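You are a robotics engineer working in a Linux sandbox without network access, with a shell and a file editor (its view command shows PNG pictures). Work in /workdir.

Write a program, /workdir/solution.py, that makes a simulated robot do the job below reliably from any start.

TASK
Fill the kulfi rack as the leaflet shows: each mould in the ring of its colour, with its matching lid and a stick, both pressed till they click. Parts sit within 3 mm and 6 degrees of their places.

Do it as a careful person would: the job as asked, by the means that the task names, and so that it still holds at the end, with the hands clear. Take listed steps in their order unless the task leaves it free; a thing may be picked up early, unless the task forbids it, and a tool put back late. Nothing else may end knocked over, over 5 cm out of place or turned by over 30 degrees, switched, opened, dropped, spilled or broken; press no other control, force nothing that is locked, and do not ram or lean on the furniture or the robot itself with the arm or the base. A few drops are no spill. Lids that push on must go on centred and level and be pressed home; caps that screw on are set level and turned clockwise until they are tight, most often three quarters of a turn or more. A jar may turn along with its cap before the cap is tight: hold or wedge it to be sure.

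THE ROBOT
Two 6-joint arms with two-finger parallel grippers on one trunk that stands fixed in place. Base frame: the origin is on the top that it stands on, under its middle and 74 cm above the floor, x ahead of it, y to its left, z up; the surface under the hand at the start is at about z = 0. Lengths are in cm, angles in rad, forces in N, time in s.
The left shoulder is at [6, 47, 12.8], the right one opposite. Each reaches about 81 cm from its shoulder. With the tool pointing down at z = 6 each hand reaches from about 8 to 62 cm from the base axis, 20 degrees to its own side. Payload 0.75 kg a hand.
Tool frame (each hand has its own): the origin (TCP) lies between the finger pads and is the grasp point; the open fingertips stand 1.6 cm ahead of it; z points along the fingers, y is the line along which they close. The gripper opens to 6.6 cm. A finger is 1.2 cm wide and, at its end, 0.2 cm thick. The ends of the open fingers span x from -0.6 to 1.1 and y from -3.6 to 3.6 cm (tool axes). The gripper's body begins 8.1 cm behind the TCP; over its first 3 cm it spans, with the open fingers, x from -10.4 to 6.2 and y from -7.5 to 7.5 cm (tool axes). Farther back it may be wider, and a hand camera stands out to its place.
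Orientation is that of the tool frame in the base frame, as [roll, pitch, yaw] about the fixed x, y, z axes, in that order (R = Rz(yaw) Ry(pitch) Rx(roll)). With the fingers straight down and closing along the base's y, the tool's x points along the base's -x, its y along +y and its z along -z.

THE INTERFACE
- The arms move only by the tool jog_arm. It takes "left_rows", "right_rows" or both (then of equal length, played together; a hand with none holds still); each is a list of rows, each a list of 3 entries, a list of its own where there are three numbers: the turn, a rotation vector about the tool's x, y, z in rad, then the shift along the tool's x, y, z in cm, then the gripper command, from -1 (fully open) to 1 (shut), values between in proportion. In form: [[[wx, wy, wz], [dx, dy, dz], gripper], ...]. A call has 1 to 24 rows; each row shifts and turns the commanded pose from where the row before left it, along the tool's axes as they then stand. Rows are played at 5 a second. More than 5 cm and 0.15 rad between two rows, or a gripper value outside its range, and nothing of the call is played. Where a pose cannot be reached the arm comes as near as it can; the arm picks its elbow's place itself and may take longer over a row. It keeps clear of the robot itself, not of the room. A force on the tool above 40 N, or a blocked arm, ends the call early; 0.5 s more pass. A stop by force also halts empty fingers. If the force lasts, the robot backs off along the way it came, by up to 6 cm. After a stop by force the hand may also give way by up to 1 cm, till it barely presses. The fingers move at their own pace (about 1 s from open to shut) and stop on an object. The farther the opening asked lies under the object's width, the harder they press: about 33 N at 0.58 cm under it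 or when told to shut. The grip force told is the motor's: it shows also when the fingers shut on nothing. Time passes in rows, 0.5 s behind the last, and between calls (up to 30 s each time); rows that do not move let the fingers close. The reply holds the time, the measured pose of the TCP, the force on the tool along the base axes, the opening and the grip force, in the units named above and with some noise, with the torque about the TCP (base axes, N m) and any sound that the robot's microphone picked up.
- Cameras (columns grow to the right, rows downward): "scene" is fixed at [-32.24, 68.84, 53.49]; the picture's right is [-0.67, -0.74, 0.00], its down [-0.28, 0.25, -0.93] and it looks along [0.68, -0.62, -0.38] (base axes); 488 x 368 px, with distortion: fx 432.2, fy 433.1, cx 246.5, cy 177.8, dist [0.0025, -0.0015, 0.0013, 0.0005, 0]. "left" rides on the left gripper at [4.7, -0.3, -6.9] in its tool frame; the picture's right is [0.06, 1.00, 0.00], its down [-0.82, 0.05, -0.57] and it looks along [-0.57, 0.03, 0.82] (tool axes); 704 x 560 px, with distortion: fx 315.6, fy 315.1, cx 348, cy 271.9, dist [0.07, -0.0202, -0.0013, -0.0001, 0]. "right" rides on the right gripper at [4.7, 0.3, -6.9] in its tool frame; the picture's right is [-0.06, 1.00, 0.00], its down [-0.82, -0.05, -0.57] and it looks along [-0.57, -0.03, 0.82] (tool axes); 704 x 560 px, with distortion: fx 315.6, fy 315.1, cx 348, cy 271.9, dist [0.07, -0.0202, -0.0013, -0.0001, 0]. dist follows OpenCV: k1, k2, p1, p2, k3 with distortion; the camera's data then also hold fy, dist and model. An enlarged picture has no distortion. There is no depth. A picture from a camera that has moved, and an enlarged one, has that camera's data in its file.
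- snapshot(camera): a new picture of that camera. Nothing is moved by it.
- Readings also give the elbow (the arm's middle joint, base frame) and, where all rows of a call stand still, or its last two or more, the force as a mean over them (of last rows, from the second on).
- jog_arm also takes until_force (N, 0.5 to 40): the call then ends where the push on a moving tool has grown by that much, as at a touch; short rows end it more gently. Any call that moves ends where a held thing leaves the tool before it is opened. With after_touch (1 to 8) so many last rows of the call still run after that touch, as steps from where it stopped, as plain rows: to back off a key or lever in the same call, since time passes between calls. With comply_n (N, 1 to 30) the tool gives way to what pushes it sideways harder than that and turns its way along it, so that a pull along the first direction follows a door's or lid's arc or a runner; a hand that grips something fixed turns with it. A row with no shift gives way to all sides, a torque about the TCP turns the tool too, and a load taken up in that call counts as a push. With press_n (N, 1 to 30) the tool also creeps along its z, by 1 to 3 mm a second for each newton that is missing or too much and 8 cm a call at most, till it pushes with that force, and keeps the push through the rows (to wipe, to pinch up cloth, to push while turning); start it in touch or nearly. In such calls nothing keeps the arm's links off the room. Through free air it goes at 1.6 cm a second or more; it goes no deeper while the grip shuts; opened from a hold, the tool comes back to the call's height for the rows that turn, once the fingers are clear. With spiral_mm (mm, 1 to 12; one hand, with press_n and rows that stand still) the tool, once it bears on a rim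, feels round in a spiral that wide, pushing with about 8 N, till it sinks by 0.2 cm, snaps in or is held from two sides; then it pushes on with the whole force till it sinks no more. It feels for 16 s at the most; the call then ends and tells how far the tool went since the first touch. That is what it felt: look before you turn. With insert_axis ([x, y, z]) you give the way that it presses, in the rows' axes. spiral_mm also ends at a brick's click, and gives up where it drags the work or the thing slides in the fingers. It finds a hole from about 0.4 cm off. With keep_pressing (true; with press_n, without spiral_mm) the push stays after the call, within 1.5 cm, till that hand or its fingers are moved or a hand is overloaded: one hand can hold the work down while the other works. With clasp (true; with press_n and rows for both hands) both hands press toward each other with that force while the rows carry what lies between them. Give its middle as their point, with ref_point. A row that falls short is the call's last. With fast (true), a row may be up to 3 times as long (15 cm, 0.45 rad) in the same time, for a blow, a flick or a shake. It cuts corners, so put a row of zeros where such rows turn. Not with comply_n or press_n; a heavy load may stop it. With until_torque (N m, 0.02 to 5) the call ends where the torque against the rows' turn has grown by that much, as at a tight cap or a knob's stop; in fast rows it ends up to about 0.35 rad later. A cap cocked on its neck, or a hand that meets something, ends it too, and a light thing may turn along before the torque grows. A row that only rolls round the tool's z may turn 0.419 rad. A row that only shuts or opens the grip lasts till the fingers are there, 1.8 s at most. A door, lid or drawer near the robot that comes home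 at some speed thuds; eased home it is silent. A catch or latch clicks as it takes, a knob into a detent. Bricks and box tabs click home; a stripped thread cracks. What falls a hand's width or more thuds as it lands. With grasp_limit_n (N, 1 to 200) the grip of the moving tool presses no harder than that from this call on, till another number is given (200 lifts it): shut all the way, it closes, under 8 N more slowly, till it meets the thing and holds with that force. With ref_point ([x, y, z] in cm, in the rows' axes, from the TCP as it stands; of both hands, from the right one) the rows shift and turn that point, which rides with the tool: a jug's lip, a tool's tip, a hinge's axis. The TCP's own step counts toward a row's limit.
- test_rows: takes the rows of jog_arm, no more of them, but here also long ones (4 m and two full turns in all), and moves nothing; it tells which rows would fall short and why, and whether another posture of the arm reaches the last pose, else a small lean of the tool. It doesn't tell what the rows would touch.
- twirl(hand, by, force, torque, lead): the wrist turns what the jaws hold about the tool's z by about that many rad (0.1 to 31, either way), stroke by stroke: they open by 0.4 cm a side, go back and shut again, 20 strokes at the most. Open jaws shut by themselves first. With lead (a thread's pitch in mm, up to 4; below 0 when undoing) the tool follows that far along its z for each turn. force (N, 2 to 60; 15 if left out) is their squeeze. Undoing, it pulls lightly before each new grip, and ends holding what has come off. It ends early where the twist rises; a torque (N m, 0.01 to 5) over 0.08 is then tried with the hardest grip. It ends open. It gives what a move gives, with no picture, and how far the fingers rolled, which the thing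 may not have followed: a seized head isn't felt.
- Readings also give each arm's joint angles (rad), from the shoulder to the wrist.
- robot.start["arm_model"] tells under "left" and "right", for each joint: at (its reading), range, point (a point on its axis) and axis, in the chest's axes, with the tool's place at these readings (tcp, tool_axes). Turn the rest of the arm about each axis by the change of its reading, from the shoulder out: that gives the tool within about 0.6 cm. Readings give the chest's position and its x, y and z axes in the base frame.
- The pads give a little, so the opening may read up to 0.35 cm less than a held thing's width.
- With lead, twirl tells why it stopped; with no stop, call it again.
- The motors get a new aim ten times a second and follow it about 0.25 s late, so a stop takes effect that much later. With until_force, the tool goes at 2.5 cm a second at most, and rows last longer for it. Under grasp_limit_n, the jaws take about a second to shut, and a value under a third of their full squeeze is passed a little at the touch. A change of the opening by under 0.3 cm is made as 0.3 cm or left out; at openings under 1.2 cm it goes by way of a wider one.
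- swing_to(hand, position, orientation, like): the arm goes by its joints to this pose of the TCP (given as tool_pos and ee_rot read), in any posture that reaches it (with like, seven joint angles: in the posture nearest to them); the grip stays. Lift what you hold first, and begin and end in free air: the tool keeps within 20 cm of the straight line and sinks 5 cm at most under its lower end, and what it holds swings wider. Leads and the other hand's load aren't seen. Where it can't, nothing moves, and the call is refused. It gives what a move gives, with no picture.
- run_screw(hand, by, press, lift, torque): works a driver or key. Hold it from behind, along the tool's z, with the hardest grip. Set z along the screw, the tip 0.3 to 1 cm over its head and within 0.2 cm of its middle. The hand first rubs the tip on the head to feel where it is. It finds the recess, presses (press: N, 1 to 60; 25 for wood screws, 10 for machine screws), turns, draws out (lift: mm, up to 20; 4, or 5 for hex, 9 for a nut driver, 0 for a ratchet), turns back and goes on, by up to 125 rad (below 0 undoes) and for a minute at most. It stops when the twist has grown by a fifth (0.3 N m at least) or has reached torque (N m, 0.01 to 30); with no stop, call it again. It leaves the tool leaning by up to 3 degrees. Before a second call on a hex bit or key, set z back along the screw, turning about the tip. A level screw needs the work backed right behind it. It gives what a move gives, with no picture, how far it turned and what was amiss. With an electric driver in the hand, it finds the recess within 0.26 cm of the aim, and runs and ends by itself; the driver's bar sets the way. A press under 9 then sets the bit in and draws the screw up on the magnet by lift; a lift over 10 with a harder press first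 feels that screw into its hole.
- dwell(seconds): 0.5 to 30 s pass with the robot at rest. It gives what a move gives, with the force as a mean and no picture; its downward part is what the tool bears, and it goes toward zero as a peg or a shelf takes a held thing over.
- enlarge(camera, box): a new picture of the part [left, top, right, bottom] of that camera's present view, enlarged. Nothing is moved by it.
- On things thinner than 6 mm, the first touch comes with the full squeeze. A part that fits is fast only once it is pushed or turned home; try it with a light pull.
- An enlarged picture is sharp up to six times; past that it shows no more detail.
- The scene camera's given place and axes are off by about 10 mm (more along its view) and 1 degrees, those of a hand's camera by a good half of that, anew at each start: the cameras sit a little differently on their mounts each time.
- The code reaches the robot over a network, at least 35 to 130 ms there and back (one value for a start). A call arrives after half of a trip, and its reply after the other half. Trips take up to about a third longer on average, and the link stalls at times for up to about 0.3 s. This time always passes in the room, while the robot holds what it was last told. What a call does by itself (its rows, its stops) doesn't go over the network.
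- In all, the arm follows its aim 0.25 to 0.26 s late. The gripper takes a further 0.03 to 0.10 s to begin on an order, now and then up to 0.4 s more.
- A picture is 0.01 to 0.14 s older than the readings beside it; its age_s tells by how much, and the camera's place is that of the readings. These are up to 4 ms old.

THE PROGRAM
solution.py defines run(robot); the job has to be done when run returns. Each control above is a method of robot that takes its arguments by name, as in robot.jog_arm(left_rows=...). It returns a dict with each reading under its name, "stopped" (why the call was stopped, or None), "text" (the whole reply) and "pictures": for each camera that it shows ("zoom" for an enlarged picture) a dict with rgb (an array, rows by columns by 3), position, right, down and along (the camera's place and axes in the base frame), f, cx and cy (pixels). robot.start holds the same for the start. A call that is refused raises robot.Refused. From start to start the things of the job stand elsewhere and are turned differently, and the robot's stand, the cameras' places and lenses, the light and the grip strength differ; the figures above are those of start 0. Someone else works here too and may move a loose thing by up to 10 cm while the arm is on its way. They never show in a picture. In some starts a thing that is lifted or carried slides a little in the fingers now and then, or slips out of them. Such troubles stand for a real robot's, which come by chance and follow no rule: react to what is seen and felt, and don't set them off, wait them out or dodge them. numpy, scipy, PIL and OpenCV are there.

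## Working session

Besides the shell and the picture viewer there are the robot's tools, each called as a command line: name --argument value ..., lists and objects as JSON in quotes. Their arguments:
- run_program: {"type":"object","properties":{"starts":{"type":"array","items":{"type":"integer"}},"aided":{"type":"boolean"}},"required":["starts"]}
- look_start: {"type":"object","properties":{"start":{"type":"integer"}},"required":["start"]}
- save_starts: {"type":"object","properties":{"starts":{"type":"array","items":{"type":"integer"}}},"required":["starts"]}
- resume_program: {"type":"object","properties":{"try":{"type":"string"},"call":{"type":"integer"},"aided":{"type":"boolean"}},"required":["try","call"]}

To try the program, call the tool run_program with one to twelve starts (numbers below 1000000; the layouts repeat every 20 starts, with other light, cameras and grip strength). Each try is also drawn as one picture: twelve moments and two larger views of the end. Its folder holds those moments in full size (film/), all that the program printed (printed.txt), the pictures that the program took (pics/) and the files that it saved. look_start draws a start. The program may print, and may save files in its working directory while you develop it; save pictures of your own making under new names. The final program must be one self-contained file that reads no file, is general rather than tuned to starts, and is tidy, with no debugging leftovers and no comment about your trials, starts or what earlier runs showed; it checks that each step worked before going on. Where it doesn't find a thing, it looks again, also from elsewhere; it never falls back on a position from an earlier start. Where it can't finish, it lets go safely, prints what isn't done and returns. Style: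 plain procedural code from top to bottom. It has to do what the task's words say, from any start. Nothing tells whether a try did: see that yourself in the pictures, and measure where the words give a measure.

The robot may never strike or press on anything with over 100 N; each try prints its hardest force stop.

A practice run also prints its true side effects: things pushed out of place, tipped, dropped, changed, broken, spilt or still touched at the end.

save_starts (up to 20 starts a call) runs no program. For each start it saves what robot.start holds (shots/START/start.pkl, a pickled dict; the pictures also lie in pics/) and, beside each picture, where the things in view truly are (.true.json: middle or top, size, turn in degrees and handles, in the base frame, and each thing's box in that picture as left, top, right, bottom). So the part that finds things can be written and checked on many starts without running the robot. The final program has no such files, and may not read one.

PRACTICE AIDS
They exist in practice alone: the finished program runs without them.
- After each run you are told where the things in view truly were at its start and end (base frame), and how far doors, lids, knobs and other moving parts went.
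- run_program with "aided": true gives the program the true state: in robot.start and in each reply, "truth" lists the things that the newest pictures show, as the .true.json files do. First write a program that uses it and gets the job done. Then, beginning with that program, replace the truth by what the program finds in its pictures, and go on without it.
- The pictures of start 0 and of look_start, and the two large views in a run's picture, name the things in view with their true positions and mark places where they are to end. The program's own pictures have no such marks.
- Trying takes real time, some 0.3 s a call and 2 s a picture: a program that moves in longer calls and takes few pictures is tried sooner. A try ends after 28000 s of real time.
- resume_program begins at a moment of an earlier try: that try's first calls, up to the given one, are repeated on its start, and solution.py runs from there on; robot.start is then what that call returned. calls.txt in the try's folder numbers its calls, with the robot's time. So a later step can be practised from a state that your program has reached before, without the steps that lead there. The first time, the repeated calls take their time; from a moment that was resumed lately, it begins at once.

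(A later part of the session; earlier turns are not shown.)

run_program --starts '[102,103,104,105,106,107,110,112,113,115,116,119]' --aided true

```text
start 102: the program ran to its end; ended at 819 s after 897 calls; force stops 3, the hardest at 43 N; side effects: none; picture: runs/019_start102/film.png
truly, at the start (base frame, cm): kulfi rack middle [33.5, 11.3, 2.8], turned -29.0 degrees; pink kulfi mould middle [24.5, 31.0, 5.3], turned -90.0 degrees; yellow kulfi mould middle [37.5, 41.5, 5.3], turned -90.0 degrees; green kulfi mould middle [41.5, 31.0, 5.3], turned -90.0 degrees; orange kulfi mould middle [33.0, 31.0, 5.3], turned -90.0 degrees; blue kulfi mould middle [28.5, 41.5, 5.3], turned -90.0 degrees; pink mould lid middle [37.2, -18.5, 1.2], turned -93.0 degrees; kulfi stick middle [22.8, -24.7, 4.9], turned -93.0 degrees; yellow mould lid middle [24.2, -11.5, 1.2], turned -93.0 degrees; kulfi stick middle [27.6, -24.9, 4.9], turned -93.0 degrees; green mould lid middle [28.2, -18.0, 1.2], turned -93.0 degrees; kulfi stick middle [32.4, -25.1, 4.9], turned -93.0 degrees; orange mould lid middle [41.8, -12.3, 1.2], turned -93.0 degrees; kulfi stick middle [37.2, -25.4, 4.9], turned -93.0 degrees; blue mould lid middle [33.0, -11.9, 1.2], turned -93.0 degrees; kulfi stick middle [42.0, -25.6, 4.9], turned -93.0 degrees
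truly, at the end (base frame, cm): kulfi rack middle [33.5, 11.3, 2.8], turned -29.0 degrees; pink kulfi mould middle [28.5, 17.8, 5.8], turned -96.0 degrees; yellow kulfi mould middle [35.2, 14.1, 5.8], turned -126.0 degrees; green kulfi mould middle [41.8, 10.4, 5.8], turned -119.0 degrees; orange kulfi mould middle [28.6, 10.2, 5.8], turned -118.0 degrees; blue kulfi mould middle [35.3, 6.6, 5.8], turned -137.0 degrees; pink mould lid middle [15.6, 20.0, 0.8], turned 45.0 degrees; kulfi stick middle [28.3, 17.9, 10.3], turned -36.0 degrees; yellow mould lid middle [30.9, 14.2, 7.7], turned -163.0 degrees; kulfi stick middle [28.2, -3.2, 0.9], turned -21.0 degrees; green mould lid middle [37.2, 10.9, 7.9], turned 84.0 degrees; kulfi stick middle [49.2, 2.9, 0.9], turned 76.0 degrees; orange mould lid middle [19.7, 15.3, 0.8], turned -2.0 degrees; kulfi stick middle [26.8, 1.9, 0.9], turned -11.0 degrees; blue mould lid middle [31.9, 8.3, 8.0], turned -136.0 degrees; kulfi stick middle [35.1, 6.7, 10.3], turned -75.0 degrees
STOP 454 stopped in row 1 (left hand): the force on the tool passed its limit at 40 N (the readings are from after the stop); the commanded pose is now the measured one ['press_home:234', 'press_lid:985', 'do_lid_presses:1033', 'run:1068']
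457 RESULT lid click green False
476 RESULT lid click blue False
499 RESULT lid click yellow False
518 RESULT lid click orange False
535 RESULT lid click pink False
792 RESULT stick click green False
STOP 814 stopped in row 1 (left hand): the force on the tool passed its limit at 40 N (the readings are from after the stop); the commanded pose is now the measured one ['press_home:234', 'press_stick:1005', 'do_stick_presses:1048', 'run:1068']
818 RESULT stick click blue False
STOP 840 stopped in row 1 (left hand): the force on the tool passed its limit at 43 N (the readings are from after the stop); the commanded pose is now the measured one ['press_home:234', 'press_stick:1005', 'do_stick_presses:1048', 'run:1068']
844 RESULT stick click yellow False
864 RESULT stick click orange False
895 RESULT stick click pink False
cpu 28 calls 897

start 103: the program ran to its end; ended at 790 s after 777 calls; force stops 2, the hardest at 40 N; side effects: none; picture: runs/019_start103/film.png
truly, at the start (base frame, cm): kulfi rack middle [32.5, 12.7, 2.8], turned -162.0 degrees; pink kulfi mould middle [24.5, 31.0, 5.3], turned -90.0 degrees; yellow kulfi mould middle [37.5, 41.5, 5.3], turned -90.0 degrees; green kulfi mould middle [41.5, 31.0, 5.3], turned -90.0 degrees; orange kulfi mould middle [33.0, 31.0, 5.3], turned -90.0 degrees; blue kulfi mould middle [28.5, 41.5, 5.3], turned -90.0 degrees; pink mould lid middle [37.5, -18.9, 1.2], turned -90.0 degrees; kulfi stick middle [23.4, -25.9, 4.9], turned -90.0 degrees; yellow mould lid middle [24.1, -12.6, 1.2], turned -90.0 degrees; kulfi stick middle [28.2, -25.9, 4.9], turned -90.0 degrees; green mould lid middle [28.5, -19.0, 1.2], turned -90.0 degrees; kulfi stick middle [33.0, -25.8, 4.9], turned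 -90.0 degrees; orange mould lid middle [41.7, -12.5, 1.2], turned -90.0 degrees; kulfi stick middle [37.8, -25.8, 4.9], turned -90.0 degrees; blue mould lid middle [32.9, -12.5, 1.2], turned -90.0 degrees; kulfi stick middle [42.6, -25.8, 4.9], turned -90.0 degrees
truly, at the end (base frame, cm): kulfi rack middle [32.5, 12.7, 2.8], turned -162.0 degrees; pink kulfi mould middle [40.8, 11.9, 5.8], turned -92.0 degrees; yellow kulfi mould middle [33.4, 9.6, 5.8], turned -132.0 degrees; green kulfi mould middle [26.2, 7.2, 5.8], turned -130.0 degrees; orange kulfi mould middle [35.2, 17.0, 5.8], turned -106.0 degrees; blue kulfi mould middle [27.8, 14.6, 5.8], turned -133.0 degrees; pink mould lid middle [40.8, 11.9, 10.5], turned 47.0 degrees; kulfi stick middle [29.1, 30.2, 1.3], turned 22.0 degrees; yellow mould lid middle [33.4, 9.6, 10.5], turned -131.0 degrees; kulfi stick middle [47.6, 21.1, 0.9], turned -25.0 degrees; green mould lid middle [26.2, 7.2, 10.5], turned 54.0 degrees; kulfi stick middle [27.8, 14.6, 11.2], turned -59.0 degrees; orange mould lid middle [35.2, 17.0, 10.5], turned 14.0 degrees; kulfi stick middle [33.4, 9.6, 11.2], turned -74.0 degrees; blue mould lid middle [27.8, 14.6, 10.5], turned 159.0 degrees; kulfi stick middle [26.2, 7.2, 11.2], turned -61.0 degrees
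449 RESULT lid click green False
STOP 686 stopped in row 1 (left hand): the force on the tool passed its limit at 40 N (the readings are from after the stop); the commanded pose is now the measured one ['press_home:234', 'press_stick:1005', 'do_stick_presses:1048', 'run:1068']
690 RESULT stick click pink False
STOP 752 stopped in row 1 (left hand): the force on the tool passed its limit at 40 N (the readings are from after the stop); the commanded pose is now the measured one ['press_home:234', 'press_stick:1005', 'do_stick_presses:1048', 'run:1068']
756 RESULT stick click orange False
cpu 27 calls 777

start 104: the program ran to its end; ended at 711 s after 740 calls; force stops 1, the hardest at 40 N; side effects: none; picture: runs/019_start104/film.png
truly, at the start (base frame, cm): kulfi rack middle [37.8, 5.7, 2.8], turned 84.0 degrees; pink kulfi mould middle [26.4, 25.0, 5.3], turned -88.0 degrees; yellow kulfi mould middle [39.0, 36.0, 5.3], turned -88.0 degrees; green kulfi mould middle [43.4, 25.6, 5.3], turned -88.0 degrees; orange kulfi mould middle [34.9, 25.3, 5.3], turned -88.0 degrees; blue kulfi mould middle [30.0, 35.6, 5.3], turned -88.0 degrees; pink mould lid middle [37.6, -22.4, 1.2], turned -92.0 degrees; kulfi stick middle [23.3, -28.9, 4.9], turned -92.0 degrees; yellow mould lid middle [24.5, -15.6, 1.2], turned -92.0 degrees; kulfi stick middle [28.1, -29.0, 4.9], turned -92.0 degrees; green mould lid middle [28.6, -22.1, 1.2], turned -92.0 degrees; kulfi stick middle [32.9, -29.2, 4.9], turned -92.0 degrees; orange mould lid middle [42.1, -16.2, 1.2], turned -92.0 degrees; kulfi stick middle [37.6, -29.3, 4.9], turned -92.0 degrees; blue mould lid middle [33.3, -15.9, 1.2], turned -92.0 degrees; kulfi stick middle [42.4, -29.5,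 4.9], turned -92.0 degrees
truly, at the end (base frame, cm): kulfi rack middle [37.8, 5.7, 2.8], turned 84.0 degrees; pink kulfi mould middle [33.7, -1.5, 5.8], turned -101.0 degrees; yellow kulfi mould middle [34.5, 6.0, 5.8], turned -123.0 degrees; orange kulfi mould middle [40.8, 1.7, 5.8], turned -103.0 degrees; blue kulfi mould middle [41.5, 9.3, 5.8], turned -110.0 degrees; pink mould lid middle [33.7, -1.5, 10.5], turned -107.0 degrees; kulfi stick middle [35.3, 13.7, 11.2], turned -65.0 degrees; yellow mould lid middle [34.5, 6.0, 10.5], turned -107.0 degrees; kulfi stick middle [51.9, 22.6, 0.9], turned 11.0 degrees; green mould lid middle [35.3, 13.7, 10.5], turned 16.0 degrees; kulfi stick middle [34.5, 6.0, 11.2], turned -58.0 degrees; orange mould lid middle [40.8, 1.7, 10.5], turned -77.0 degrees; kulfi stick middle [40.8, 1.7, 11.2], turned -65.0 degrees; blue mould lid middle [41.5, 9.3, 10.5], turned -33.0 degrees; teal t-shirt middle [36.1, -50.2, 3.2], its own corners (two of the hem, then the upper outer ends) [[36.5, -58.1, 0.1], [35.7, -50.9, 0.1], [45.9, -45.3, 0.1], [28.4, -55.7, 0.1]], the middle of its top edge [38.3, -41.8, 0.5], 20% lying open; steel mould tray middle [34.7, 30.8, 0.7], turned -88.0 degrees
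STOP 698 stopped in row 1 (left hand): the force on the tool passed its limit at 40 N (the readings are from after the stop); the commanded pose is now the measured one ['press_home:234', 'press_stick:1005', 'do_stick_presses:1048', 'run:1068']
702 RESULT stick click blue False
cpu 28 calls 740

start 105: the program ran to its end; ended at 711 s after 741 calls; force stops 1, the hardest at 40 N; side effects: none; picture: runs/019_start105/film.png
truly, at the start (base frame, cm): kulfi rack middle [36.4, 8.3, 2.8], turned 101.0 degrees; pink kulfi mould middle [23.9, 29.6, 5.3], turned -89.0 degrees; yellow kulfi mould middle [36.7, 40.3, 5.3], turned -89.0 degrees; green kulfi mould middle [40.9, 29.9, 5.3], turned -89.0 degrees; orange kulfi mould middle [32.4, 29.8, 5.3], turned -89.0 degrees; blue kulfi mould middle [27.7, 40.2, 5.3], turned -89.0 degrees; pink mould lid middle [38.8, -17.7, 1.2], turned -91.0 degrees; yellow mould lid middle [25.7, -11.0, 1.2], turned -91.0 degrees; kulfi stick middle [29.4, -24.4, 4.9], turned -91.0 degrees; green mould lid middle [29.8, -17.5, 1.2], turned -91.0 degrees; kulfi stick middle [34.2, -24.5, 4.9], turned -91.0 degrees; orange mould lid middle [43.3, -11.4, 1.2], turned -91.0 degrees; kulfi stick middle [39.0, -24.6, 4.9], turned -91.0 degrees; blue mould lid middle [34.5, -11.2, 1.2], turned -91.0 degrees; kulfi stick middle [43.8, -24.7, 4.9], turned -91.0 degrees; steel lid tray middle [34.3, -18.0, 2.5], turned -91.0 degrees
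truly, at the end (base frame, cm): kulfi rack middle [36.4, 8.3, 2.8], turned 101.0 degrees; pink kulfi mould middle [34.6, 0.1, 5.8], turned -103.0 degrees; yellow kulfi mould middle [33.2, 7.8, 5.8], turned -131.0 degrees; orange kulfi mould middle [40.4, 5.2, 5.8], turned -105.0 degrees; blue kulfi mould middle [39.0, 12.6, 5.8], turned -120.0 degrees; kulfi stick middle [39.0, 12.6, 11.2], turned -51.0 degrees; yellow mould lid middle [33.2, 7.8, 10.5], turned -55.0 degrees; kulfi stick middle [31.7, 15.1, 11.2], turned -42.0 degrees; green mould lid middle [31.7, 15.1, 10.5], turned 37.0 degrees; kulfi stick middle [40.4, 5.2, 11.2], turned -90.0 degrees; orange mould lid middle [40.4, 5.2, 10.5], turned -56.0 degrees; blue mould lid middle [39.0, 12.6, 10.5], turned -42.0 degrees; kulfi stick middle [33.2, 7.8, 11.2], turned -61.0 degrees; teal t-shirt middle [36.1, -45.2, 3.2], its own corners (two of the hem, then the upper outer ends) [[36.5, -53.1, 0.1], [35.7, -45.9, 0.1], [45.9, -40.3, 0.1], [28.4, -50.7, 0.1]], the middle of its top edge [38.3, -36.8, 0.5], 20% lying open; steel mould tray middle [32.3, 35.3, 0.7], turned -89.0 degrees; steel lid tray middle [33.7, -18.8, 2.5], turned -91.0 degrees
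STOP 190 stopped in row 4 (left hand): the held thing left the tool; the commanded pose is now the measured one ['step_to:205', 'take:899', 'put_in:940', 'do_moulds:1019']
193 RESULT take mould blue False
636 RESULT take stick pink False
640 RESULT stick pink False
STOP 664 stopped in row 1 (left hand): the force on the tool passed its limit at 40 N (the readings are from after the stop); the commanded pose is now the measured one ['press_home:234', 'press_stick:1005', 'do_stick_presses:1048', 'run:1068']
668 RESULT stick click pink False
cpu 27 calls 741

start 106: the program ran to its end; ended at 763 s after 742 calls; force stops 0; side effects: none; picture: runs/019_start106/film.png
truly, at the start (base frame, cm): kulfi rack middle [26.5, 11.1, 2.8], turned 161.0 degrees; pink kulfi mould middle [25.5, 29.7, 5.3], turned -88.0 degrees; yellow kulfi mould middle [38.1, 40.7, 5.3], turned -88.0 degrees; green kulfi mould middle [42.4, 30.3, 5.3], turned -88.0 degrees; orange kulfi mould middle [33.9, 30.0, 5.3], turned -88.0 degrees; blue kulfi mould middle [29.1, 40.4, 5.3], turned -88.0 degrees; pink mould lid middle [38.2, -15.7, 1.2], turned -91.0 degrees; kulfi stick middle [23.9, -22.3, 4.9], turned -91.0 degrees; yellow mould lid middle [25.0, -9.0, 1.2], turned -91.0 degrees; kulfi stick middle [28.7, -22.4, 4.9], turned -91.0 degrees; green mould lid middle [29.2, -15.5, 1.2], turned -91.0 degrees; kulfi stick middle [33.5, -22.5, 4.9], turned -91.0 degrees; orange mould lid middle [42.6, -9.4, 1.2], turned -91.0 degrees; kulfi stick middle [38.3, -22.6, 4.9], turned -91.0 degrees; blue mould lid middle [33.8, -9.2, 1.2], turned -91.0 degrees; kulfi stick middle [43.1, -22.7, 4.9], turned -91.0 degrees
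truly, at the end (base frame, cm): kulfi rack middle [26.5, 11.1, 2.8], turned 161.0 degrees; pink kulfi mould middle [32.5, 5.5, 5.8], turned -102.0 degrees; yellow kulfi mould middle [25.3, 8.0, 5.8], turned -141.0 degrees; green kulfi mould middle [18.1, 10.5, 5.8], turned -137.0 degrees; orange kulfi mould middle [31.1, 12.9, 5.8], turned -111.0 degrees; blue kulfi mould middle [23.9, 15.6, 5.8], turned -133.0 degrees; pink mould lid middle [32.5, 5.5, 10.5], turned 56.0 degrees; kulfi stick middle [23.9, 15.6, 11.2], turned -97.0 degrees; yellow mould lid middle [25.3, 8.0, 10.5], turned -87.0 degrees; kulfi stick middle [31.1, 12.9, 11.2], turned -94.0 degrees; green mould lid middle [18.1, 10.5, 10.5], turned 68.0 degrees; kulfi stick middle [18.1, 10.5, 11.2], turned -57.0 degrees; orange mould lid middle [31.1, 12.9, 10.5], turned -52.0 degrees; kulfi stick middle [39.9, 20.3, 0.9], turned 163.0 degrees; blue mould lid middle [23.9, 15.6, 10.5], turned -30.0 degrees; kulfi stick middle [25.3, 8.0, 11.2], turned -63.0 degrees
665 RESULT stick click pink False
cpu 27 calls 742

start 107: the program ran to its end; ended at 708 s after 747 calls; force stops 0; side effects: none; picture: runs/019_start107/film.png
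truly, at the start (base frame, cm): kulfi rack middle [26.2, 11.7, 2.8], turned -82.0 degrees; pink kulfi mould middle [24.5, 31.0, 5.3], turned -90.0 degrees; yellow kulfi mould middle [37.5, 41.5, 5.3], turned -90.0 degrees; green kulfi mould middle [41.5, 31.0, 5.3], turned -90.0 degrees; orange kulfi mould middle [33.0, 31.0, 5.3], turned -90.0 degrees; blue kulfi mould middle [28.5, 41.5, 5.3], turned -90.0 degrees; pink mould lid middle [38.5, -15.2, 1.2], turned -95.0 degrees; kulfi stick middle [23.8, -20.9, 4.9], turned -95.0 degrees; yellow mould lid middle [25.7, -7.7, 1.2], turned -95.0 degrees; kulfi stick middle [28.6, -21.3, 4.9], turned -95.0 degrees; green mould lid middle [29.5, -14.4, 1.2], turned -95.0 degrees; kulfi stick middle [33.4, -21.7, 4.9], turned -95.0 degrees; orange mould lid middle [43.3, -9.1, 1.2], turned -95.0 degrees; kulfi stick middle [38.2, -22.1, 4.9], turned -95.0 degrees; blue mould lid middle [34.5, -8.4, 1.2], turned -95.0 degrees; kulfi stick middle [43.0, -22.5, 4.9], turned -95.0 degrees
truly, at the end (base frame, cm): kulfi rack middle [26.2, 11.7, 2.8], turned -82.0 degrees; pink kulfi mould middle [28.4, 19.6, 5.8], turned -99.0 degrees; yellow kulfi mould middle [29.5, 12.2, 5.8], turned -135.0 degrees; green kulfi mould middle [30.6, 4.7, 5.8], turned -123.0 degrees; orange kulfi mould middle [22.5, 14.9, 5.8], turned -123.0 degrees; blue kulfi mould middle [23.5, 7.4, 5.8], turned -142.0 degrees; pink mould lid middle [28.4, 19.6, 10.5], turned 25.0 degrees; kulfi stick middle [28.4, 19.6, 11.2], turned -13.0 degrees; yellow mould lid middle [29.5, 12.2, 10.5], turned -106.0 degrees; kulfi stick middle [22.5, 14.9, 11.2], turned -73.0 degrees; green mould lid middle [30.6, 4.7, 10.5], turned 57.0 degrees; kulfi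 stick middle [29.5, 12.2, 11.2], turned -72.0 degrees; orange mould lid middle [22.5, 14.9, 10.5], turned -13.0 degrees; kulfi stick middle [30.6, 4.7, 11.2], turned -60.0 degrees; blue mould lid middle [23.5, 7.4, 10.5], turned -75.0 degrees; kulfi stick middle [23.5, 7.4, 11.2], turned -54.0 degrees
cpu 27 calls 747

start 110: the program ran to its end; ended at 726 s after 753 calls; force stops 1, the hardest at 40 N; side effects: none; picture: runs/019_start110/film.png
truly, at the start (base frame, cm): kulfi rack middle [29.0, 10.8, 2.8], turned 39.0 degrees; pink kulfi mould middle [24.5, 31.0, 5.3], turned -90.0 degrees; yellow kulfi mould middle [37.5, 41.5, 5.3], turned -90.0 degrees; green kulfi mould middle [41.5, 31.0, 5.3], turned -90.0 degrees; orange kulfi mould middle [33.0, 31.0, 5.3], turned -90.0 degrees; blue kulfi mould middle [28.5, 41.5, 5.3], turned -90.0 degrees; pink mould lid middle [37.6, -15.6, 1.2], turned -85.0 degrees; kulfi stick middle [24.1, -23.7, 4.9], turned -85.0 degrees; yellow mould lid middle [23.7, -10.4, 1.2], turned -85.0 degrees; kulfi stick middle [28.9, -23.3, 4.9], turned -85.0 degrees; green mould lid middle [28.6, -16.4, 1.2], turned -85.0 degrees; kulfi stick middle [33.7, -22.8, 4.9], turned -85.0 degrees; orange mould lid middle [41.3, -8.8, 1.2], turned -85.0 degrees; kulfi stick middle [38.5, -22.4, 4.9], turned -85.0 degrees; blue mould lid middle [32.5, -9.6, 1.2], turned -85.0 degrees; kulfi stick middle [43.3, -22.0, 4.9], turned -85.0 degrees
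truly, at the end (base frame, cm): kulfi rack middle [29.0, 10.8, 2.8], turned 39.0 degrees; pink kulfi mould middle [21.0, 8.5, 5.8], turned -119.0 degrees; yellow kulfi mould middle [27.0, 13.4, 5.8], turned -138.0 degrees; green kulfi mould middle [32.9, 18.1, 5.8], turned -104.0 degrees; orange kulfi mould middle [32.8, 32.1, 5.3], turned -92.0 degrees; blue kulfi mould middle [34.0, 10.5, 5.8], turned -129.0 degrees; pink mould lid middle [23.7, 16.9, 1.1], turned -42.0 degrees; kulfi stick middle [34.3, 25.6, 2.2], turned 52.0 degrees; yellow mould lid middle [27.0, 13.4, 10.5], turned 56.0 degrees; kulfi stick middle [34.0, 10.5, 11.2], turned -71.0 degrees; green mould lid middle [38.6, 28.9, 1.2], turned 29.0 degrees; kulfi stick middle [27.0, 13.4, 11.2], turned -77.0 degrees; orange mould lid middle [29.3, 7.0, 6.4], turned -66.0 degrees; kulfi stick middle [21.2, 8.5, 10.3], turned -57.0 degrees; blue mould lid middle [34.0, 10.5, 10.5], turned -27.0 degrees; kulfi stick middle [29.3, 7.0, 7.1], turned -50.0 degrees
STOP 160 stopped in row 4 (left hand): the held thing left the tool; the commanded pose is now the measured one ['step_to:205', 'take:899', 'put_in:940', 'do_moulds:1019']
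163 RESULT take mould orange False
STOP 176 stopped in row 5 (left hand): the held thing left the tool; the commanded pose is now the measured one ['step_to:205', 'take:899', 'put_in:945', 'do_moulds:1019']
179 RESULT mould orange False
287 RESULT take lid yellow False
407 RESULT lid click orange False
441 RESULT lid click pink False
476 RESULT lid click green False
714 RESULT stick click pink False
STOP 747 stopped in row 1 (left hand): the force on the tool passed its limit at 40 N (the readings are from after the stop); the commanded pose is now the measured one ['press_home:234', 'press_stick:1005', 'do_stick_presses:1048', 'run:1068']
751 RESULT stick click green False
cpu 37 calls 753

start 112: the program ran to its end; ended at 715 s after 745 calls; force stops 0; side effects: none; picture: runs/019_start112/film.png
truly, at the start (base frame, cm): kulfi rack middle [37.4, 10.8, 2.8], turned -42.0 degrees; pink kulfi mould middle [24.5, 31.0, 5.3], turned -90.0 degrees; yellow kulfi mould middle [37.5, 41.5, 5.3], turned -90.0 degrees; green kulfi mould middle [41.5, 31.0, 5.3], turned -90.0 degrees; orange kulfi mould middle [33.0, 31.0, 5.3], turned -90.0 degrees; blue kulfi mould middle [28.5, 41.5, 5.3], turned -90.0 degrees; pink mould lid middle [38.4, -16.2, 1.2], turned -90.0 degrees; kulfi stick middle [24.3, -23.1, 4.9], turned -90.0 degrees; yellow mould lid middle [25.1, -9.8, 1.2], turned -90.0 degrees; kulfi stick middle [29.1, -23.1, 4.9], turned -90.0 degrees; green mould lid middle [29.4, -16.2, 1.2], turned -90.0 degrees; kulfi stick middle [33.9, -23.1, 4.9], turned -90.0 degrees; orange mould lid middle [42.7, -9.9, 1.2], turned -90.0 degrees; kulfi stick middle [38.7, -23.1, 4.9], turned -90.0 degrees; blue mould lid middle [33.9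, -9.8, 1.2], turned -90.0 degrees; kulfi stick middle [43.5, -23.2, 4.9], turned -90.0 degrees
truly, at the end (base frame, cm): kulfi rack middle [37.4, 10.8, 2.8], turned -42.0 degrees; pink kulfi mould middle [34.0, 18.3, 5.8], turned -96.0 degrees; yellow kulfi mould middle [39.6, 13.1, 5.8], turned -127.0 degrees; green kulfi mould middle [45.1, 8.1, 5.8], turned -112.0 degrees; orange kulfi mould middle [32.3, 10.9, 5.8], turned -116.0 degrees; blue kulfi mould middle [38.0, 5.8, 5.8], turned -130.0 degrees; pink mould lid middle [34.0, 18.3, 10.5], turned 13.0 degrees; kulfi stick middle [34.0, 18.3, 11.2], turned -13.0 degrees; yellow mould lid middle [39.6, 13.1, 10.5], turned -34.0 degrees; kulfi stick middle [39.6, 13.1, 11.2], turned -52.0 degrees; green mould lid middle [45.1, 8.1, 10.5], turned 2.0 degrees; kulfi stick middle [45.1, 8.1, 11.2], turned -49.0 degrees; orange mould lid middle [32.3, 10.9, 10.5], turned -32.0 degrees; kulfi stick middle [32.3, 10.9, 11.2], turned -66.0 degrees; blue mould lid middle [38.0, 5.8, 10.5], turned -45.0 degrees; kulfi stick middle [38.0, 5.8, 11.2], turned -70.0 degrees
cpu 30 calls 745

start 113: the program ran to its end; ended at 670 s after 712 calls; force stops 0; side effects: none; picture: runs/019_start113/film.png
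truly, at the start (base frame, cm): kulfi rack middle [28.5, 9.1, 2.8], turned -30.0 degrees; pink kulfi mould middle [23.5, 32.1, 5.3], turned -99.0 degrees; yellow kulfi mould middle [38.0, 40.4, 5.3], turned -99.0 degrees; green kulfi mould middle [40.3, 29.4, 5.3], turned -99.0 degrees; orange kulfi mould middle [31.9, 30.7, 5.3], turned -99.0 degrees; blue kulfi mould middle [29.1, 41.8, 5.3], turned -99.0 degrees; pink mould lid middle [38.3, -15.5, 1.2], turned -87.0 degrees; kulfi stick middle [24.6, -23.2, 4.9], turned -87.0 degrees; yellow mould lid middle [24.6, -9.9, 1.2], turned -87.0 degrees; kulfi stick middle [29.4, -22.9, 4.9], turned -87.0 degrees; green mould lid middle [29.3, -16.0, 1.2], turned -87.0 degrees; kulfi stick middle [34.2, -22.7, 4.9], turned -87.0 degrees; orange mould lid middle [42.2, -8.9, 1.2], turned -87.0 degrees; kulfi stick middle [39.0, -22.4, 4.9], turned -87.0 degrees; blue mould lid middle [33.4, -9.4, 1.2], turned -87.0 degrees; kulfi stick middle [43.8, -22.1, 4.9], turned -87.0 degrees
truly, at the end (base frame, cm): kulfi rack middle [28.5, 9.1, 2.8], turned -30.0 degrees; pink kulfi mould middle [23.6, 15.8, 5.8], turned -118.0 degrees; yellow kulfi mould middle [30.1, 12.0, 5.8], turned -140.0 degrees; green kulfi mould middle [36.7, 8.3, 5.8], turned -126.0 degrees; orange kulfi mould middle [23.6, 8.1, 5.8], turned -130.0 degrees; blue kulfi mould middle [30.1, 4.4, 5.8], turned -142.0 degrees; pink mould lid middle [23.6, 15.8, 10.5], turned 75.0 degrees; kulfi stick middle [23.6, 15.8, 11.2], turned -84.0 degrees; yellow mould lid middle [30.1, 12.0, 10.5], turned -11.0 degrees; kulfi stick middle [30.1, 12.0, 11.2], turned -62.0 degrees; green mould lid middle [36.7, 8.3, 10.5], turned 63.0 degrees; orange mould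 lid middle [23.6, 8.1, 10.5], turned -61.0 degrees; kulfi stick middle [23.6, 8.1, 11.2], turned -51.0 degrees; blue mould lid middle [30.1, 4.4, 10.5], turned -84.0 degrees; kulfi stick middle [30.1, 4.4, 11.2], turned -53.0 degrees; teal t-shirt middle [36.1, -45.2, 3.2], its own corners (two of the hem, then the upper outer ends) [[36.5, -53.1, 0.1], [35.7, -45.9, 0.1], [45.9, -40.3, 0.1], [28.4, -50.7, 0.1]], the middle of its top edge [38.3, -36.8, 0.5], 20% lying open
cpu 27 calls 712

start 115: the program ran to its end; ended at 706 s after 727 calls; force stops 0; side effects: none; picture: runs/019_start115/film.png
truly, at the start (base frame, cm): kulfi rack middle [33.2, 8.1, 2.8], turned 150.0 degrees; pink kulfi mould middle [25.5, 30.9, 5.3], turned -96.0 degrees; yellow kulfi mould middle [39.5, 40.0, 5.3], turned -96.0 degrees; green kulfi mould middle [42.5, 29.2, 5.3], turned -96.0 degrees; orange kulfi mould middle [34.0, 30.0, 5.3], turned -96.0 degrees; blue kulfi mould middle [30.5, 40.9, 5.3], turned -96.0 degrees; pink mould lid middle [37.5, -18.1, 1.2], turned -90.0 degrees; kulfi stick middle [23.4, -25.0, 4.9], turned -90.0 degrees; yellow mould lid middle [24.2, -11.7, 1.2], turned -90.0 degrees; kulfi stick middle [28.2, -25.0, 4.9], turned -90.0 degrees; green mould lid middle [28.5, -18.1, 1.2], turned -90.0 degrees; kulfi stick middle [33.0, -25.0, 4.9], turned -90.0 degrees; orange mould lid middle [41.8, -11.7, 1.2], turned -90.0 degrees; kulfi stick middle [37.8, -25.0, 4.9], turned -90.0 degrees; blue mould lid middle [33.0, -11.7, 1.2], turned -90.0 degrees; kulfi stick middle [42.6, -25.0, 4.9], turned -90.0 degrees
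truly, at the end (base frame, cm): kulfi rack middle [33.2, 8.1, 2.8], turned 150.0 degrees; pink kulfi mould middle [38.1, 1.4, 5.8], turned -111.0 degrees; yellow kulfi mould middle [31.6, 5.1, 5.8], turned -141.0 degrees; green kulfi mould middle [25.0, 9.0, 5.8], turned -134.0 degrees; orange kulfi mould middle [38.2, 9.0, 5.8], turned -114.0 degrees; blue kulfi mould middle [31.5, 12.9, 5.8], turned -136.0 degrees; pink mould lid middle [38.1, 1.4, 10.5], turned 44.0 degrees; kulfi stick middle [31.5, 12.9, 11.2], turned -89.0 degrees; yellow mould lid middle [31.6, 5.1, 10.5], turned -104.0 degrees; kulfi stick middle [38.2, 9.0, 11.2], turned -52.0 degrees; green mould lid middle [25.0, 9.0, 10.5], turned 59.0 degrees; kulfi stick middle [25.0, 9.0, 11.2], turned -55.0 degrees; orange mould lid middle [38.2, 9.0, 10.5], turned -49.0 degrees; kulfi stick middle [52.0, -2.9, 0.9], turned 171.0 degrees; blue mould lid middle [31.5, 12.9, 10.5], turned -115.0 degrees; kulfi stick middle [35.2, 6.6, 6.5], turned 1.0 degrees
649 RESULT stick click pink False
691 RESULT stick click yellow False
cpu 28 calls 727

start 116: the program ran to its end; ended at 760 s after 781 calls; force stops 2, the hardest at 40 N; side effects: none; picture: runs/019_start116/film.png
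truly, at the start (base frame, cm): kulfi rack middle [30.5, 9.8, 2.8], turned 115.0 degrees; pink kulfi mould middle [24.5, 31.0, 5.3], turned -90.0 degrees; yellow kulfi mould middle [37.5, 41.5, 5.3], turned -90.0 degrees; green kulfi mould middle [41.5, 31.0, 5.3], turned -90.0 degrees; orange kulfi mould middle [33.0, 31.0, 5.3], turned -90.0 degrees; blue kulfi mould middle [28.5, 41.5, 5.3], turned -90.0 degrees; pink mould lid middle [37.0, -17.7, 1.2], turned -90.0 degrees; kulfi stick middle [22.9, -24.6, 4.9], turned -90.0 degrees; yellow mould lid middle [23.6, -11.3, 1.2], turned -90.0 degrees; kulfi stick middle [27.7, -24.6, 4.9], turned -90.0 degrees; green mould lid middle [28.0, -17.7, 1.2], turned -90.0 degrees; kulfi stick middle [32.5, -24.6, 4.9], turned -90.0 degrees; orange mould lid middle [41.2, -11.2, 1.2], turned -90.0 degrees; kulfi stick middle [37.3, -24.6, 4.9], turned -90.0 degrees; blue mould lid middle [32.4, -11.3, 1.2], turned -90.0 degrees; kulfi stick middle [42.1, -24.5, 4.9], turned -90.0 degrees
truly, at the end (base frame, cm): kulfi rack middle [30.5, 9.7, 2.8], turned 115.0 degrees; pink kulfi mould middle [30.7, 1.5, 5.8], turned -107.0 degrees; yellow kulfi mould middle [27.6, 8.3, 5.8], turned -138.0 degrees; green kulfi mould middle [24.4, 15.3, 5.8], turned -129.0 degrees; orange kulfi mould middle [35.1, 7.7, 5.8], turned -111.0 degrees; blue kulfi mould middle [32.0, 14.5, 5.8], turned -126.0 degrees; pink mould lid middle [37.9, -19.2, 1.2], turned -66.0 degrees; kulfi stick middle [21.7, 34.1, 1.3], turned 27.0 degrees; yellow mould lid middle [25.3, -12.3, 1.2], turned -89.0 degrees; kulfi stick middle [24.4, 15.1, 10.3], turned -68.0 degrees; green mould lid middle [29.0, -21.2, 1.2], turned -94.0 degrees; kulfi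 stick middle [44.3, 35.5, 1.3], turned -14.0 degrees; orange mould lid middle [42.5, -13.4, 1.2], turned -87.0 degrees; kulfi stick middle [27.4, 8.2, 10.3], turned -47.0 degrees; blue mould lid middle [36.5, -13.7, 1.2], turned -90.0 degrees; kulfi stick middle [44.1, 15.5, 0.9], turned -35.0 degrees
232 RESULT take lid blue False
249 RESULT lid blue False
260 RESULT take lid green False
274 RESULT lid green False
287 RESULT take lid orange False
308 RESULT lid orange False
323 RESULT take lid yellow False
339 RESULT lid yellow False
353 RESULT take lid pink False
373 RESULT lid pink False
390 RESULT lid click pink False
412 RESULT lid click orange False
STOP 428 stopped in row 1 (left hand): the force on the tool passed its limit at 40 N (the readings are from after the stop); the commanded pose is now the measured one ['press_home:234', 'press_lid:985', 'do_lid_presses:1033', 'run:1068']
431 RESULT lid click yellow False
449 RESULT lid click blue False
468 RESULT lid click green False
STOP 649 stopped in row 2 (right hand): the held thing left the tool; the commanded pose is now the measured one ['step_to:205', 'put_in:961', 'do_sticks:1041', 'run:1068']
679 RESULT stick click pink False
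706 RESULT stick click orange False
STOP 726 stopped in row 1 (left hand): the force on the tool passed its limit at 40 N (the readings are from after the stop); the commanded pose is now the measured one ['press_home:237', 'press_stick:1005', 'do_stick_presses:1048', 'run:1068']
729 RESULT stick click yellow False
756 RESULT stick click blue False
779 RESULT stick click green False
cpu 29 calls 781

start 119: the program ran to its end; ended at 745 s after 818 calls; force stops 1, the hardest at 40 N; side effects: none; picture: runs/019_start119/film.png
truly, at the start (base frame, cm): kulfi rack middle [21.6, 9.8, 2.8], turned 14.0 degrees; pink kulfi mould middle [19.7, 30.7, 5.3], turned -102.0 degrees; yellow kulfi mould middle [34.6, 38.3, 5.3], turned -102.0 degrees; green kulfi mould middle [36.4, 27.2, 5.3], turned -102.0 degrees; orange kulfi mould middle [28.1, 29.0, 5.3], turned -102.0 degrees; blue kulfi mould middle [25.8, 40.1, 5.3], turned -102.0 degrees; pink mould lid middle [33.7, -18.9, 1.2], turned -91.0 degrees; kulfi stick middle [19.5, -25.6, 4.9], turned -91.0 degrees; yellow mould lid middle [20.6, -12.3, 1.2], turned -91.0 degrees; kulfi stick middle [24.3, -25.7, 4.9], turned -91.0 degrees; green mould lid middle [24.7, -18.8, 1.2], turned -91.0 degrees; kulfi stick middle [29.1, -25.7, 4.9], turned -91.0 degrees; orange mould lid middle [38.2, -12.6, 1.2], turned -91.0 degrees; kulfi stick middle [33.9, -25.8, 4.9], turned -91.0 degrees; blue mould lid middle [29.4, -12.5, 1.2], turned -91.0 degrees; kulfi stick middle [38.7, -25.9, 4.9], turned -91.0 degrees
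truly, at the end (base frame, cm): kulfi rack middle [21.6, 9.8, 2.8], turned 14.0 degrees; pink kulfi mould middle [13.4, 11.1, 5.8], turned -128.0 degrees; yellow kulfi mould middle [20.8, 13.1, 5.8], turned -148.0 degrees; green kulfi mould middle [28.1, 14.8, 5.8], turned -120.0 degrees; orange kulfi mould middle [18.7, 5.6, 5.8], turned -132.0 degrees; blue kulfi mould middle [26.0, 7.5, 5.8], turned -142.0 degrees; pink mould lid middle [13.4, 11.1, 10.5], turned 84.0 degrees; kulfi stick middle [28.2, 14.7, 10.3], turned -95.0 degrees; yellow mould lid middle [20.4, -11.3, 1.2], turned -92.0 degrees; kulfi stick middle [20.7, 13.0, 10.3], turned -52.0 degrees; green mould lid middle [25.0, 20.1, 1.3], turned -4.0 degrees; kulfi stick middle [13.4, 11.1, 11.2], turned -52.0 degrees; orange mould lid middle [18.7, 5.6, 10.5], turned 156.0 degrees; kulfi stick middle [34.1, -19.6, 1.3], turned -102.0 degrees; blue mould lid middle [26.0, 7.5, 10.5], turned -64.0 degrees; kulfi stick middle [18.7, 5.6, 11.2], turned -59.0 degrees
STOP 264 stopped in row 1 (right hand): the held thing left the tool; the commanded pose is now the measured one ['step_to:205', 'put_in:961', 'do_lids:1026', 'run:1068']
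283 RESULT take lid yellow False
300 RESULT lid yellow False
355 RESULT take lid blue False
495 RESULT lid click green False
516 RESULT lid click yellow False
661 RESULT take stick blue False
664 RESULT stick blue False
730 RESULT stick click blue False
STOP 769 stopped in row 1 (left hand): the force on the tool passed its limit at 40 N (the readings are from after the stop); the commanded pose is now the measured one ['press_home:234', 'press_stick:1005', 'do_stick_presses:1048', 'run:1068']
773 RESULT stick click green False
799 RESULT stick click yellow False
cpu 27 calls 818
```

```bash
cd /workdir; python3 tmp/n.py 019_start105 185 199 blue all | cut -c1-170; echo; python3 tmp/n.py 019_start110 155 179 orange all | cut -c1-170; echo;  python3 tmp/n.py 019_start119 250 268 green all | cut -c1-220
```

```text
185 l 2 [27.99 39.93  9.96] [-1. -1.  4.] 6.59   ['step_to', 'settle']
186 l 1 [27.95 39.8  10.  ] [-3.  0. -3.] 6.59   ['step_to', 'settle']
187 snap ['take', 'put_in'] mould_[27.64 39.91 10.11][-0. -1.]:0.92 mould_[27.64 39.91 10.11][-0. -1.]:0.91
      T [('blm', [27.7, 40.2, 5.3], 0), ('bll', [34.5, -11.2, 1.2], 0)]
188 l 1 [28.04 39.77 10.12] [-1.  1. -4.] 6.59   ['step_to', 'settle']
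189 l 2 [28.04 39.77 10.13] [-1.  1.  0.] 4.37   ['set_fingers', 'take']
190 l 4 [28.17 39.74 15.43] [-0.  0. -0.] 0.0 stopped in row 4 (le  ['step_to', 'take']
191 l 3 [27.96 39.81 22.91] [ 1. -0. -3.] 0.0   ['travel', 'take']
192 snap ['take', 'put_in'] mould_[27.42 39.91 22.22][ 7. -2.]:0.17
      T [('blm', [27.6, 40.1, 5.3], 0), ('bll', [34.5, -11.2, 1.2], 0)]
193 l 2 [27.94 39.83 23.15] [ 2. -0. -2.] 6.55   ['set_fingers', 'take'] RESULT take mould blue False
194 l 3 [21.11 34.02 26.75] [ 1. -1. -4.] 6.55   ['travel', 'go_to']
195 dwell
196 snap ['look_from', 'survey'] mould_[27.26 39.49  9.92][1. 1.]:0.87
      T [('blm', [27.6, 40.1, 5.3], 0), ('bll', [34.5, -11.2, 1.2], 0)]
197 l 3 [27.6  39.39 23.78] [ 0. -1.  3.] 6.55   ['travel', 'go_to']
198 l 4 [27.7  39.36 14.12] [ 1. -0.  4.] 6.55   ['step_to', 'take']
199 snap ['take', 'put_in'] mould_[27.49 39.84 10.09][-1. -1.]:0.82 mould_[27.5  39.84 10.09][-1. -1.]:0.82
      T [('blm', [27.6, 40.1, 5.3], 0), ('bll', [34.5, -11.2, 1.2], 0)]

155 l 1 [33.36 31.38  9.96] [-6.  3. -2.] 6.59   ['step_to', 'settle']
156 l 1 [33.65 31.34 10.16] [-5.  5. -1.] 6.59   ['step_to', 'settle']
157 snap ['take', 'put_in'] mould_[33.29 31.51 10.15][ 2. -0.]:0.83 mould_[33.29 31.51 10.15][ 2. -0.]:0.84
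      T [('orm', [33.0, 31.0, 5.3], 0), ('orl', [41.3, -8.8, 1.2], 0)]
158 l 1 [33.66 31.33 10.16] [-4.  1.  0.] 6.59   ['step_to', 'settle']
159 l 2 [33.65 31.33 10.16] [-5.  2. -0.] 4.43   ['set_fingers', 'take']
160 l 4 [33.78 31.25 15.28] [ 0. -1.  1.] 0.0 stopped in row 4 (le  ['step_to', 'take']
161 l 3 [33.58 31.4  22.99] [ 1. -1. -4.] 0.0   ['travel', 'take']
162 snap ['take', 'put_in'] mould_[33.06 31.55 23.26][ 6. -6.]:0.23
      T [('orm', [33.2, 31.5, 5.3], 0), ('orl', [41.3, -8.8, 1.2], 0)]
163 l 2 [33.56 31.41 23.08] [ 2. -1. -2.] 6.6   ['set_fingers', 'take'] RESULT take mould orange False
164 l 5 [21.15 33.85 27.2 ] [ 3. -4.  3.] 6.6   ['travel', 'go_to']
165 dwell
166 snap ['look_from', 'survey'] mould_[33.38 32.14  9.95][ 1. -0.]:0.89
      T [('orm', [33.2, 31.5, 5.3], 0), ('orl', [41.3, -8.8, 1.2], 0)]
167 l 5 [33.33 32.15 23.62] [-6.  3. -3.] 6.6   ['travel', 'go_to']
168 l 4 [33.79 31.9  14.39] [ 0. -0.  4.] 6.6   ['step_to', 'take']
169 snap ['take', 'put_in'] mould_[33.37 32.03 10.12][ 2. -0.]:0.87 mould_[33.37 32.03 10.12][ 2. -0.]:0.87
      T [('orm', [33.2, 31.5, 5.3], 0), ('orl', [41.3, -8.8, 1.2], 0)]
170 l 3 [33.72 31.82 11.72] [ 1. -0.  2.] 6.6   ['step_to', 'settle']
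171 snap ['take', 'put_in'] mould_[33.42 32.   10.16][ 2. -0.]:0.85 mould_[33.42 32.   10.16][ 2. -0.]:0.85
      T [('orm', [33.2, 31.5, 5.3], 0), ('orl', [41.3, -8.8, 1.2], 0)]
172 l 2 [33.79 31.79 10.16] [ 1. -0.  3.] 6.6   ['step_to', 'settle']
173 snap ['take', 'put_in'] mould_[33.44 32.   10.15][ 2. -0.]:0.80 mould_[33.44 32.   10.15][ 2. -0.]:0.80
      T [('orm', [33.2, 31.5, 5.3], 0), ('orl', [41.3, -8.8, 1.2], 0)]
174 l 1 [33.79 31.81 10.11] [0. 0. 2.] 6.6   ['step_to', 'settle']
175 l 2 [33.77 31.8  10.08] [-0.  0.  2.] 4.42   ['set_fingers', 'take']
176 l 5 [33.67 31.9  14.85] [ 1. -1.  2.] 0.0 stopped in row 5 (le  ['step_to', 'take']
177 l 3 [33.7  31.87 23.03] [ 0.  0. -5.] 0.0   ['travel', 'take']
178 snap ['take', 'put_in'] mould_[32.94 32.05 23.27][ 8. -6.]:0.23
      T [('orm', [32.8, 32.1, 5.3], 0), ('orl', [41.3, -8.8, 1.2], 0)]
179 l 2 [33.66 31.86 23.13] [ 1. -1. -2.] 6.59   ['set_fingers', 'take'] RESULT mould orange False

250 r 4 [ 24.72 -18.91   8.5 ] [-0.  0. -5.] 5.03   ['step_to', 'take']
251 r 3 [ 24.49 -19.26  15.93] [ 0.  0. -5.] 5.03   ['travel', 'take']
252 snap ['take', 'put_in'] lid_co[ 24.88 -19.43  13.17][1. 1.]:0.81
      T [('grm', [28.1, 14.8, 5.8], 0), ('grl', [24.9, -18.9, 14.4], 2)]
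253 r 17 [25.02  7.44 16.82] [-4. -8. -2.] 5.03   ['travel', 'put_in']
254 snap ['put_in', 'do_lids'] lid_co[24.93  7.84 14.02][1. 2.]:0.60 filled[21.92  9.17  5.38][-1.  5.]:0.20 seated[28.15 15.62 10.78][-1. -1.]:0.00
      T [('grm', [28.1, 14.8, 5.8], 0), ('grl', [24.7, 8.8, 15.3], 2)]
255 r 6 [27.15 12.36 16.7 ] [ -4. -11.  -2.] 5.03   ['step_to', 'settle'] station lid green 0 [-0.06  0.04 -0.01]
256 snap ['put_in', 'do_lids'] lid_co[27.06 12.82 13.9 ][-0. -1.]:0.66 filled[21.86 10.56  5.6 ][-0. -1.]:0.01 seated[28.16 15.61 10.78][-1. -1.]:0.02
      T [('grm', [28.1, 14.8, 5.8], 0), ('grl', [26.8, 13.7, 15.2], 1)]
257 r 4 [28.18 15.17 15.62] [ -4. -13.  -2.] 5.03   ['step_to', 'settle'] station lid green 1 [-0.02  0.02  0.12]
258 snap ['put_in', 'do_lids'] lid_co[28.13 15.66 12.81][-0. -1.]:0.72 filled[21.87 10.58  5.73][-1. -1.]:0.02 seated[28.31 15.62 10.8 ][-1. -1.]:0.04
      T [('grm', [28.1, 14.8, 5.8], 0), ('grl', [27.8, 16.5, 14.1], 1)]
259 r 2 [28.3  15.2  14.76] [2. 2. 3.] 5.03   ['step_to', 'settle']
260 r 1 [28.25 15.04 14.18] [-2. -8. -0.] 5.03   ['step_to', 'settle'] station lid green 2 [ 0.05 -0.13 -0.33]
261 r 1 [28.22 15.07 13.77] [2. 4. 3.] 5.03   ['step_to', 'put_in'] lower lid green 1.3 [ 0.02 -0.09 -0.24]
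262 r 1 [28.22 15.14 13.61] [1. 1. 3.] 5.03   ['step_to', 'put_in'] lower lid green 0.9 [ 0.02 -0.01  0.01]
263 r 1 [28.1  15.11 13.17] [1. 3. 2.] 5.03   ['step_to', 'put_in'] lower lid green 0.5 [-0.11 -0.04 -0.03]
264 r 1 [28.14 15.15 12.67] [-1. -2. -0.] 0.0 stopped in row 1 (ri  ['step_to', 'put_in'] lower lid green 0.1 [-0.05  0.01 -0.13]
265 snap ['peek', 'put_in'] 
      T [('grm', [28.1, 14.8, 5.8], 0), ('grl', [25.0, 20.1, 1.3], 11)]
266 r 2 [28.07 15.23 12.64] [2. 4. 1.] 6.21   ['set_fingers', 'put_in']
267 r 5 [27.11 12.53 18.06] [ 5. 13.  1.] 6.21   ['step_to', 'withdraw']
268 snap ['peek', 'put_in'] 
      T [('grm', [28.1, 14.8, 5.8], 0), ('grl', [25.0, 20.1, 1.3], 11)]
```

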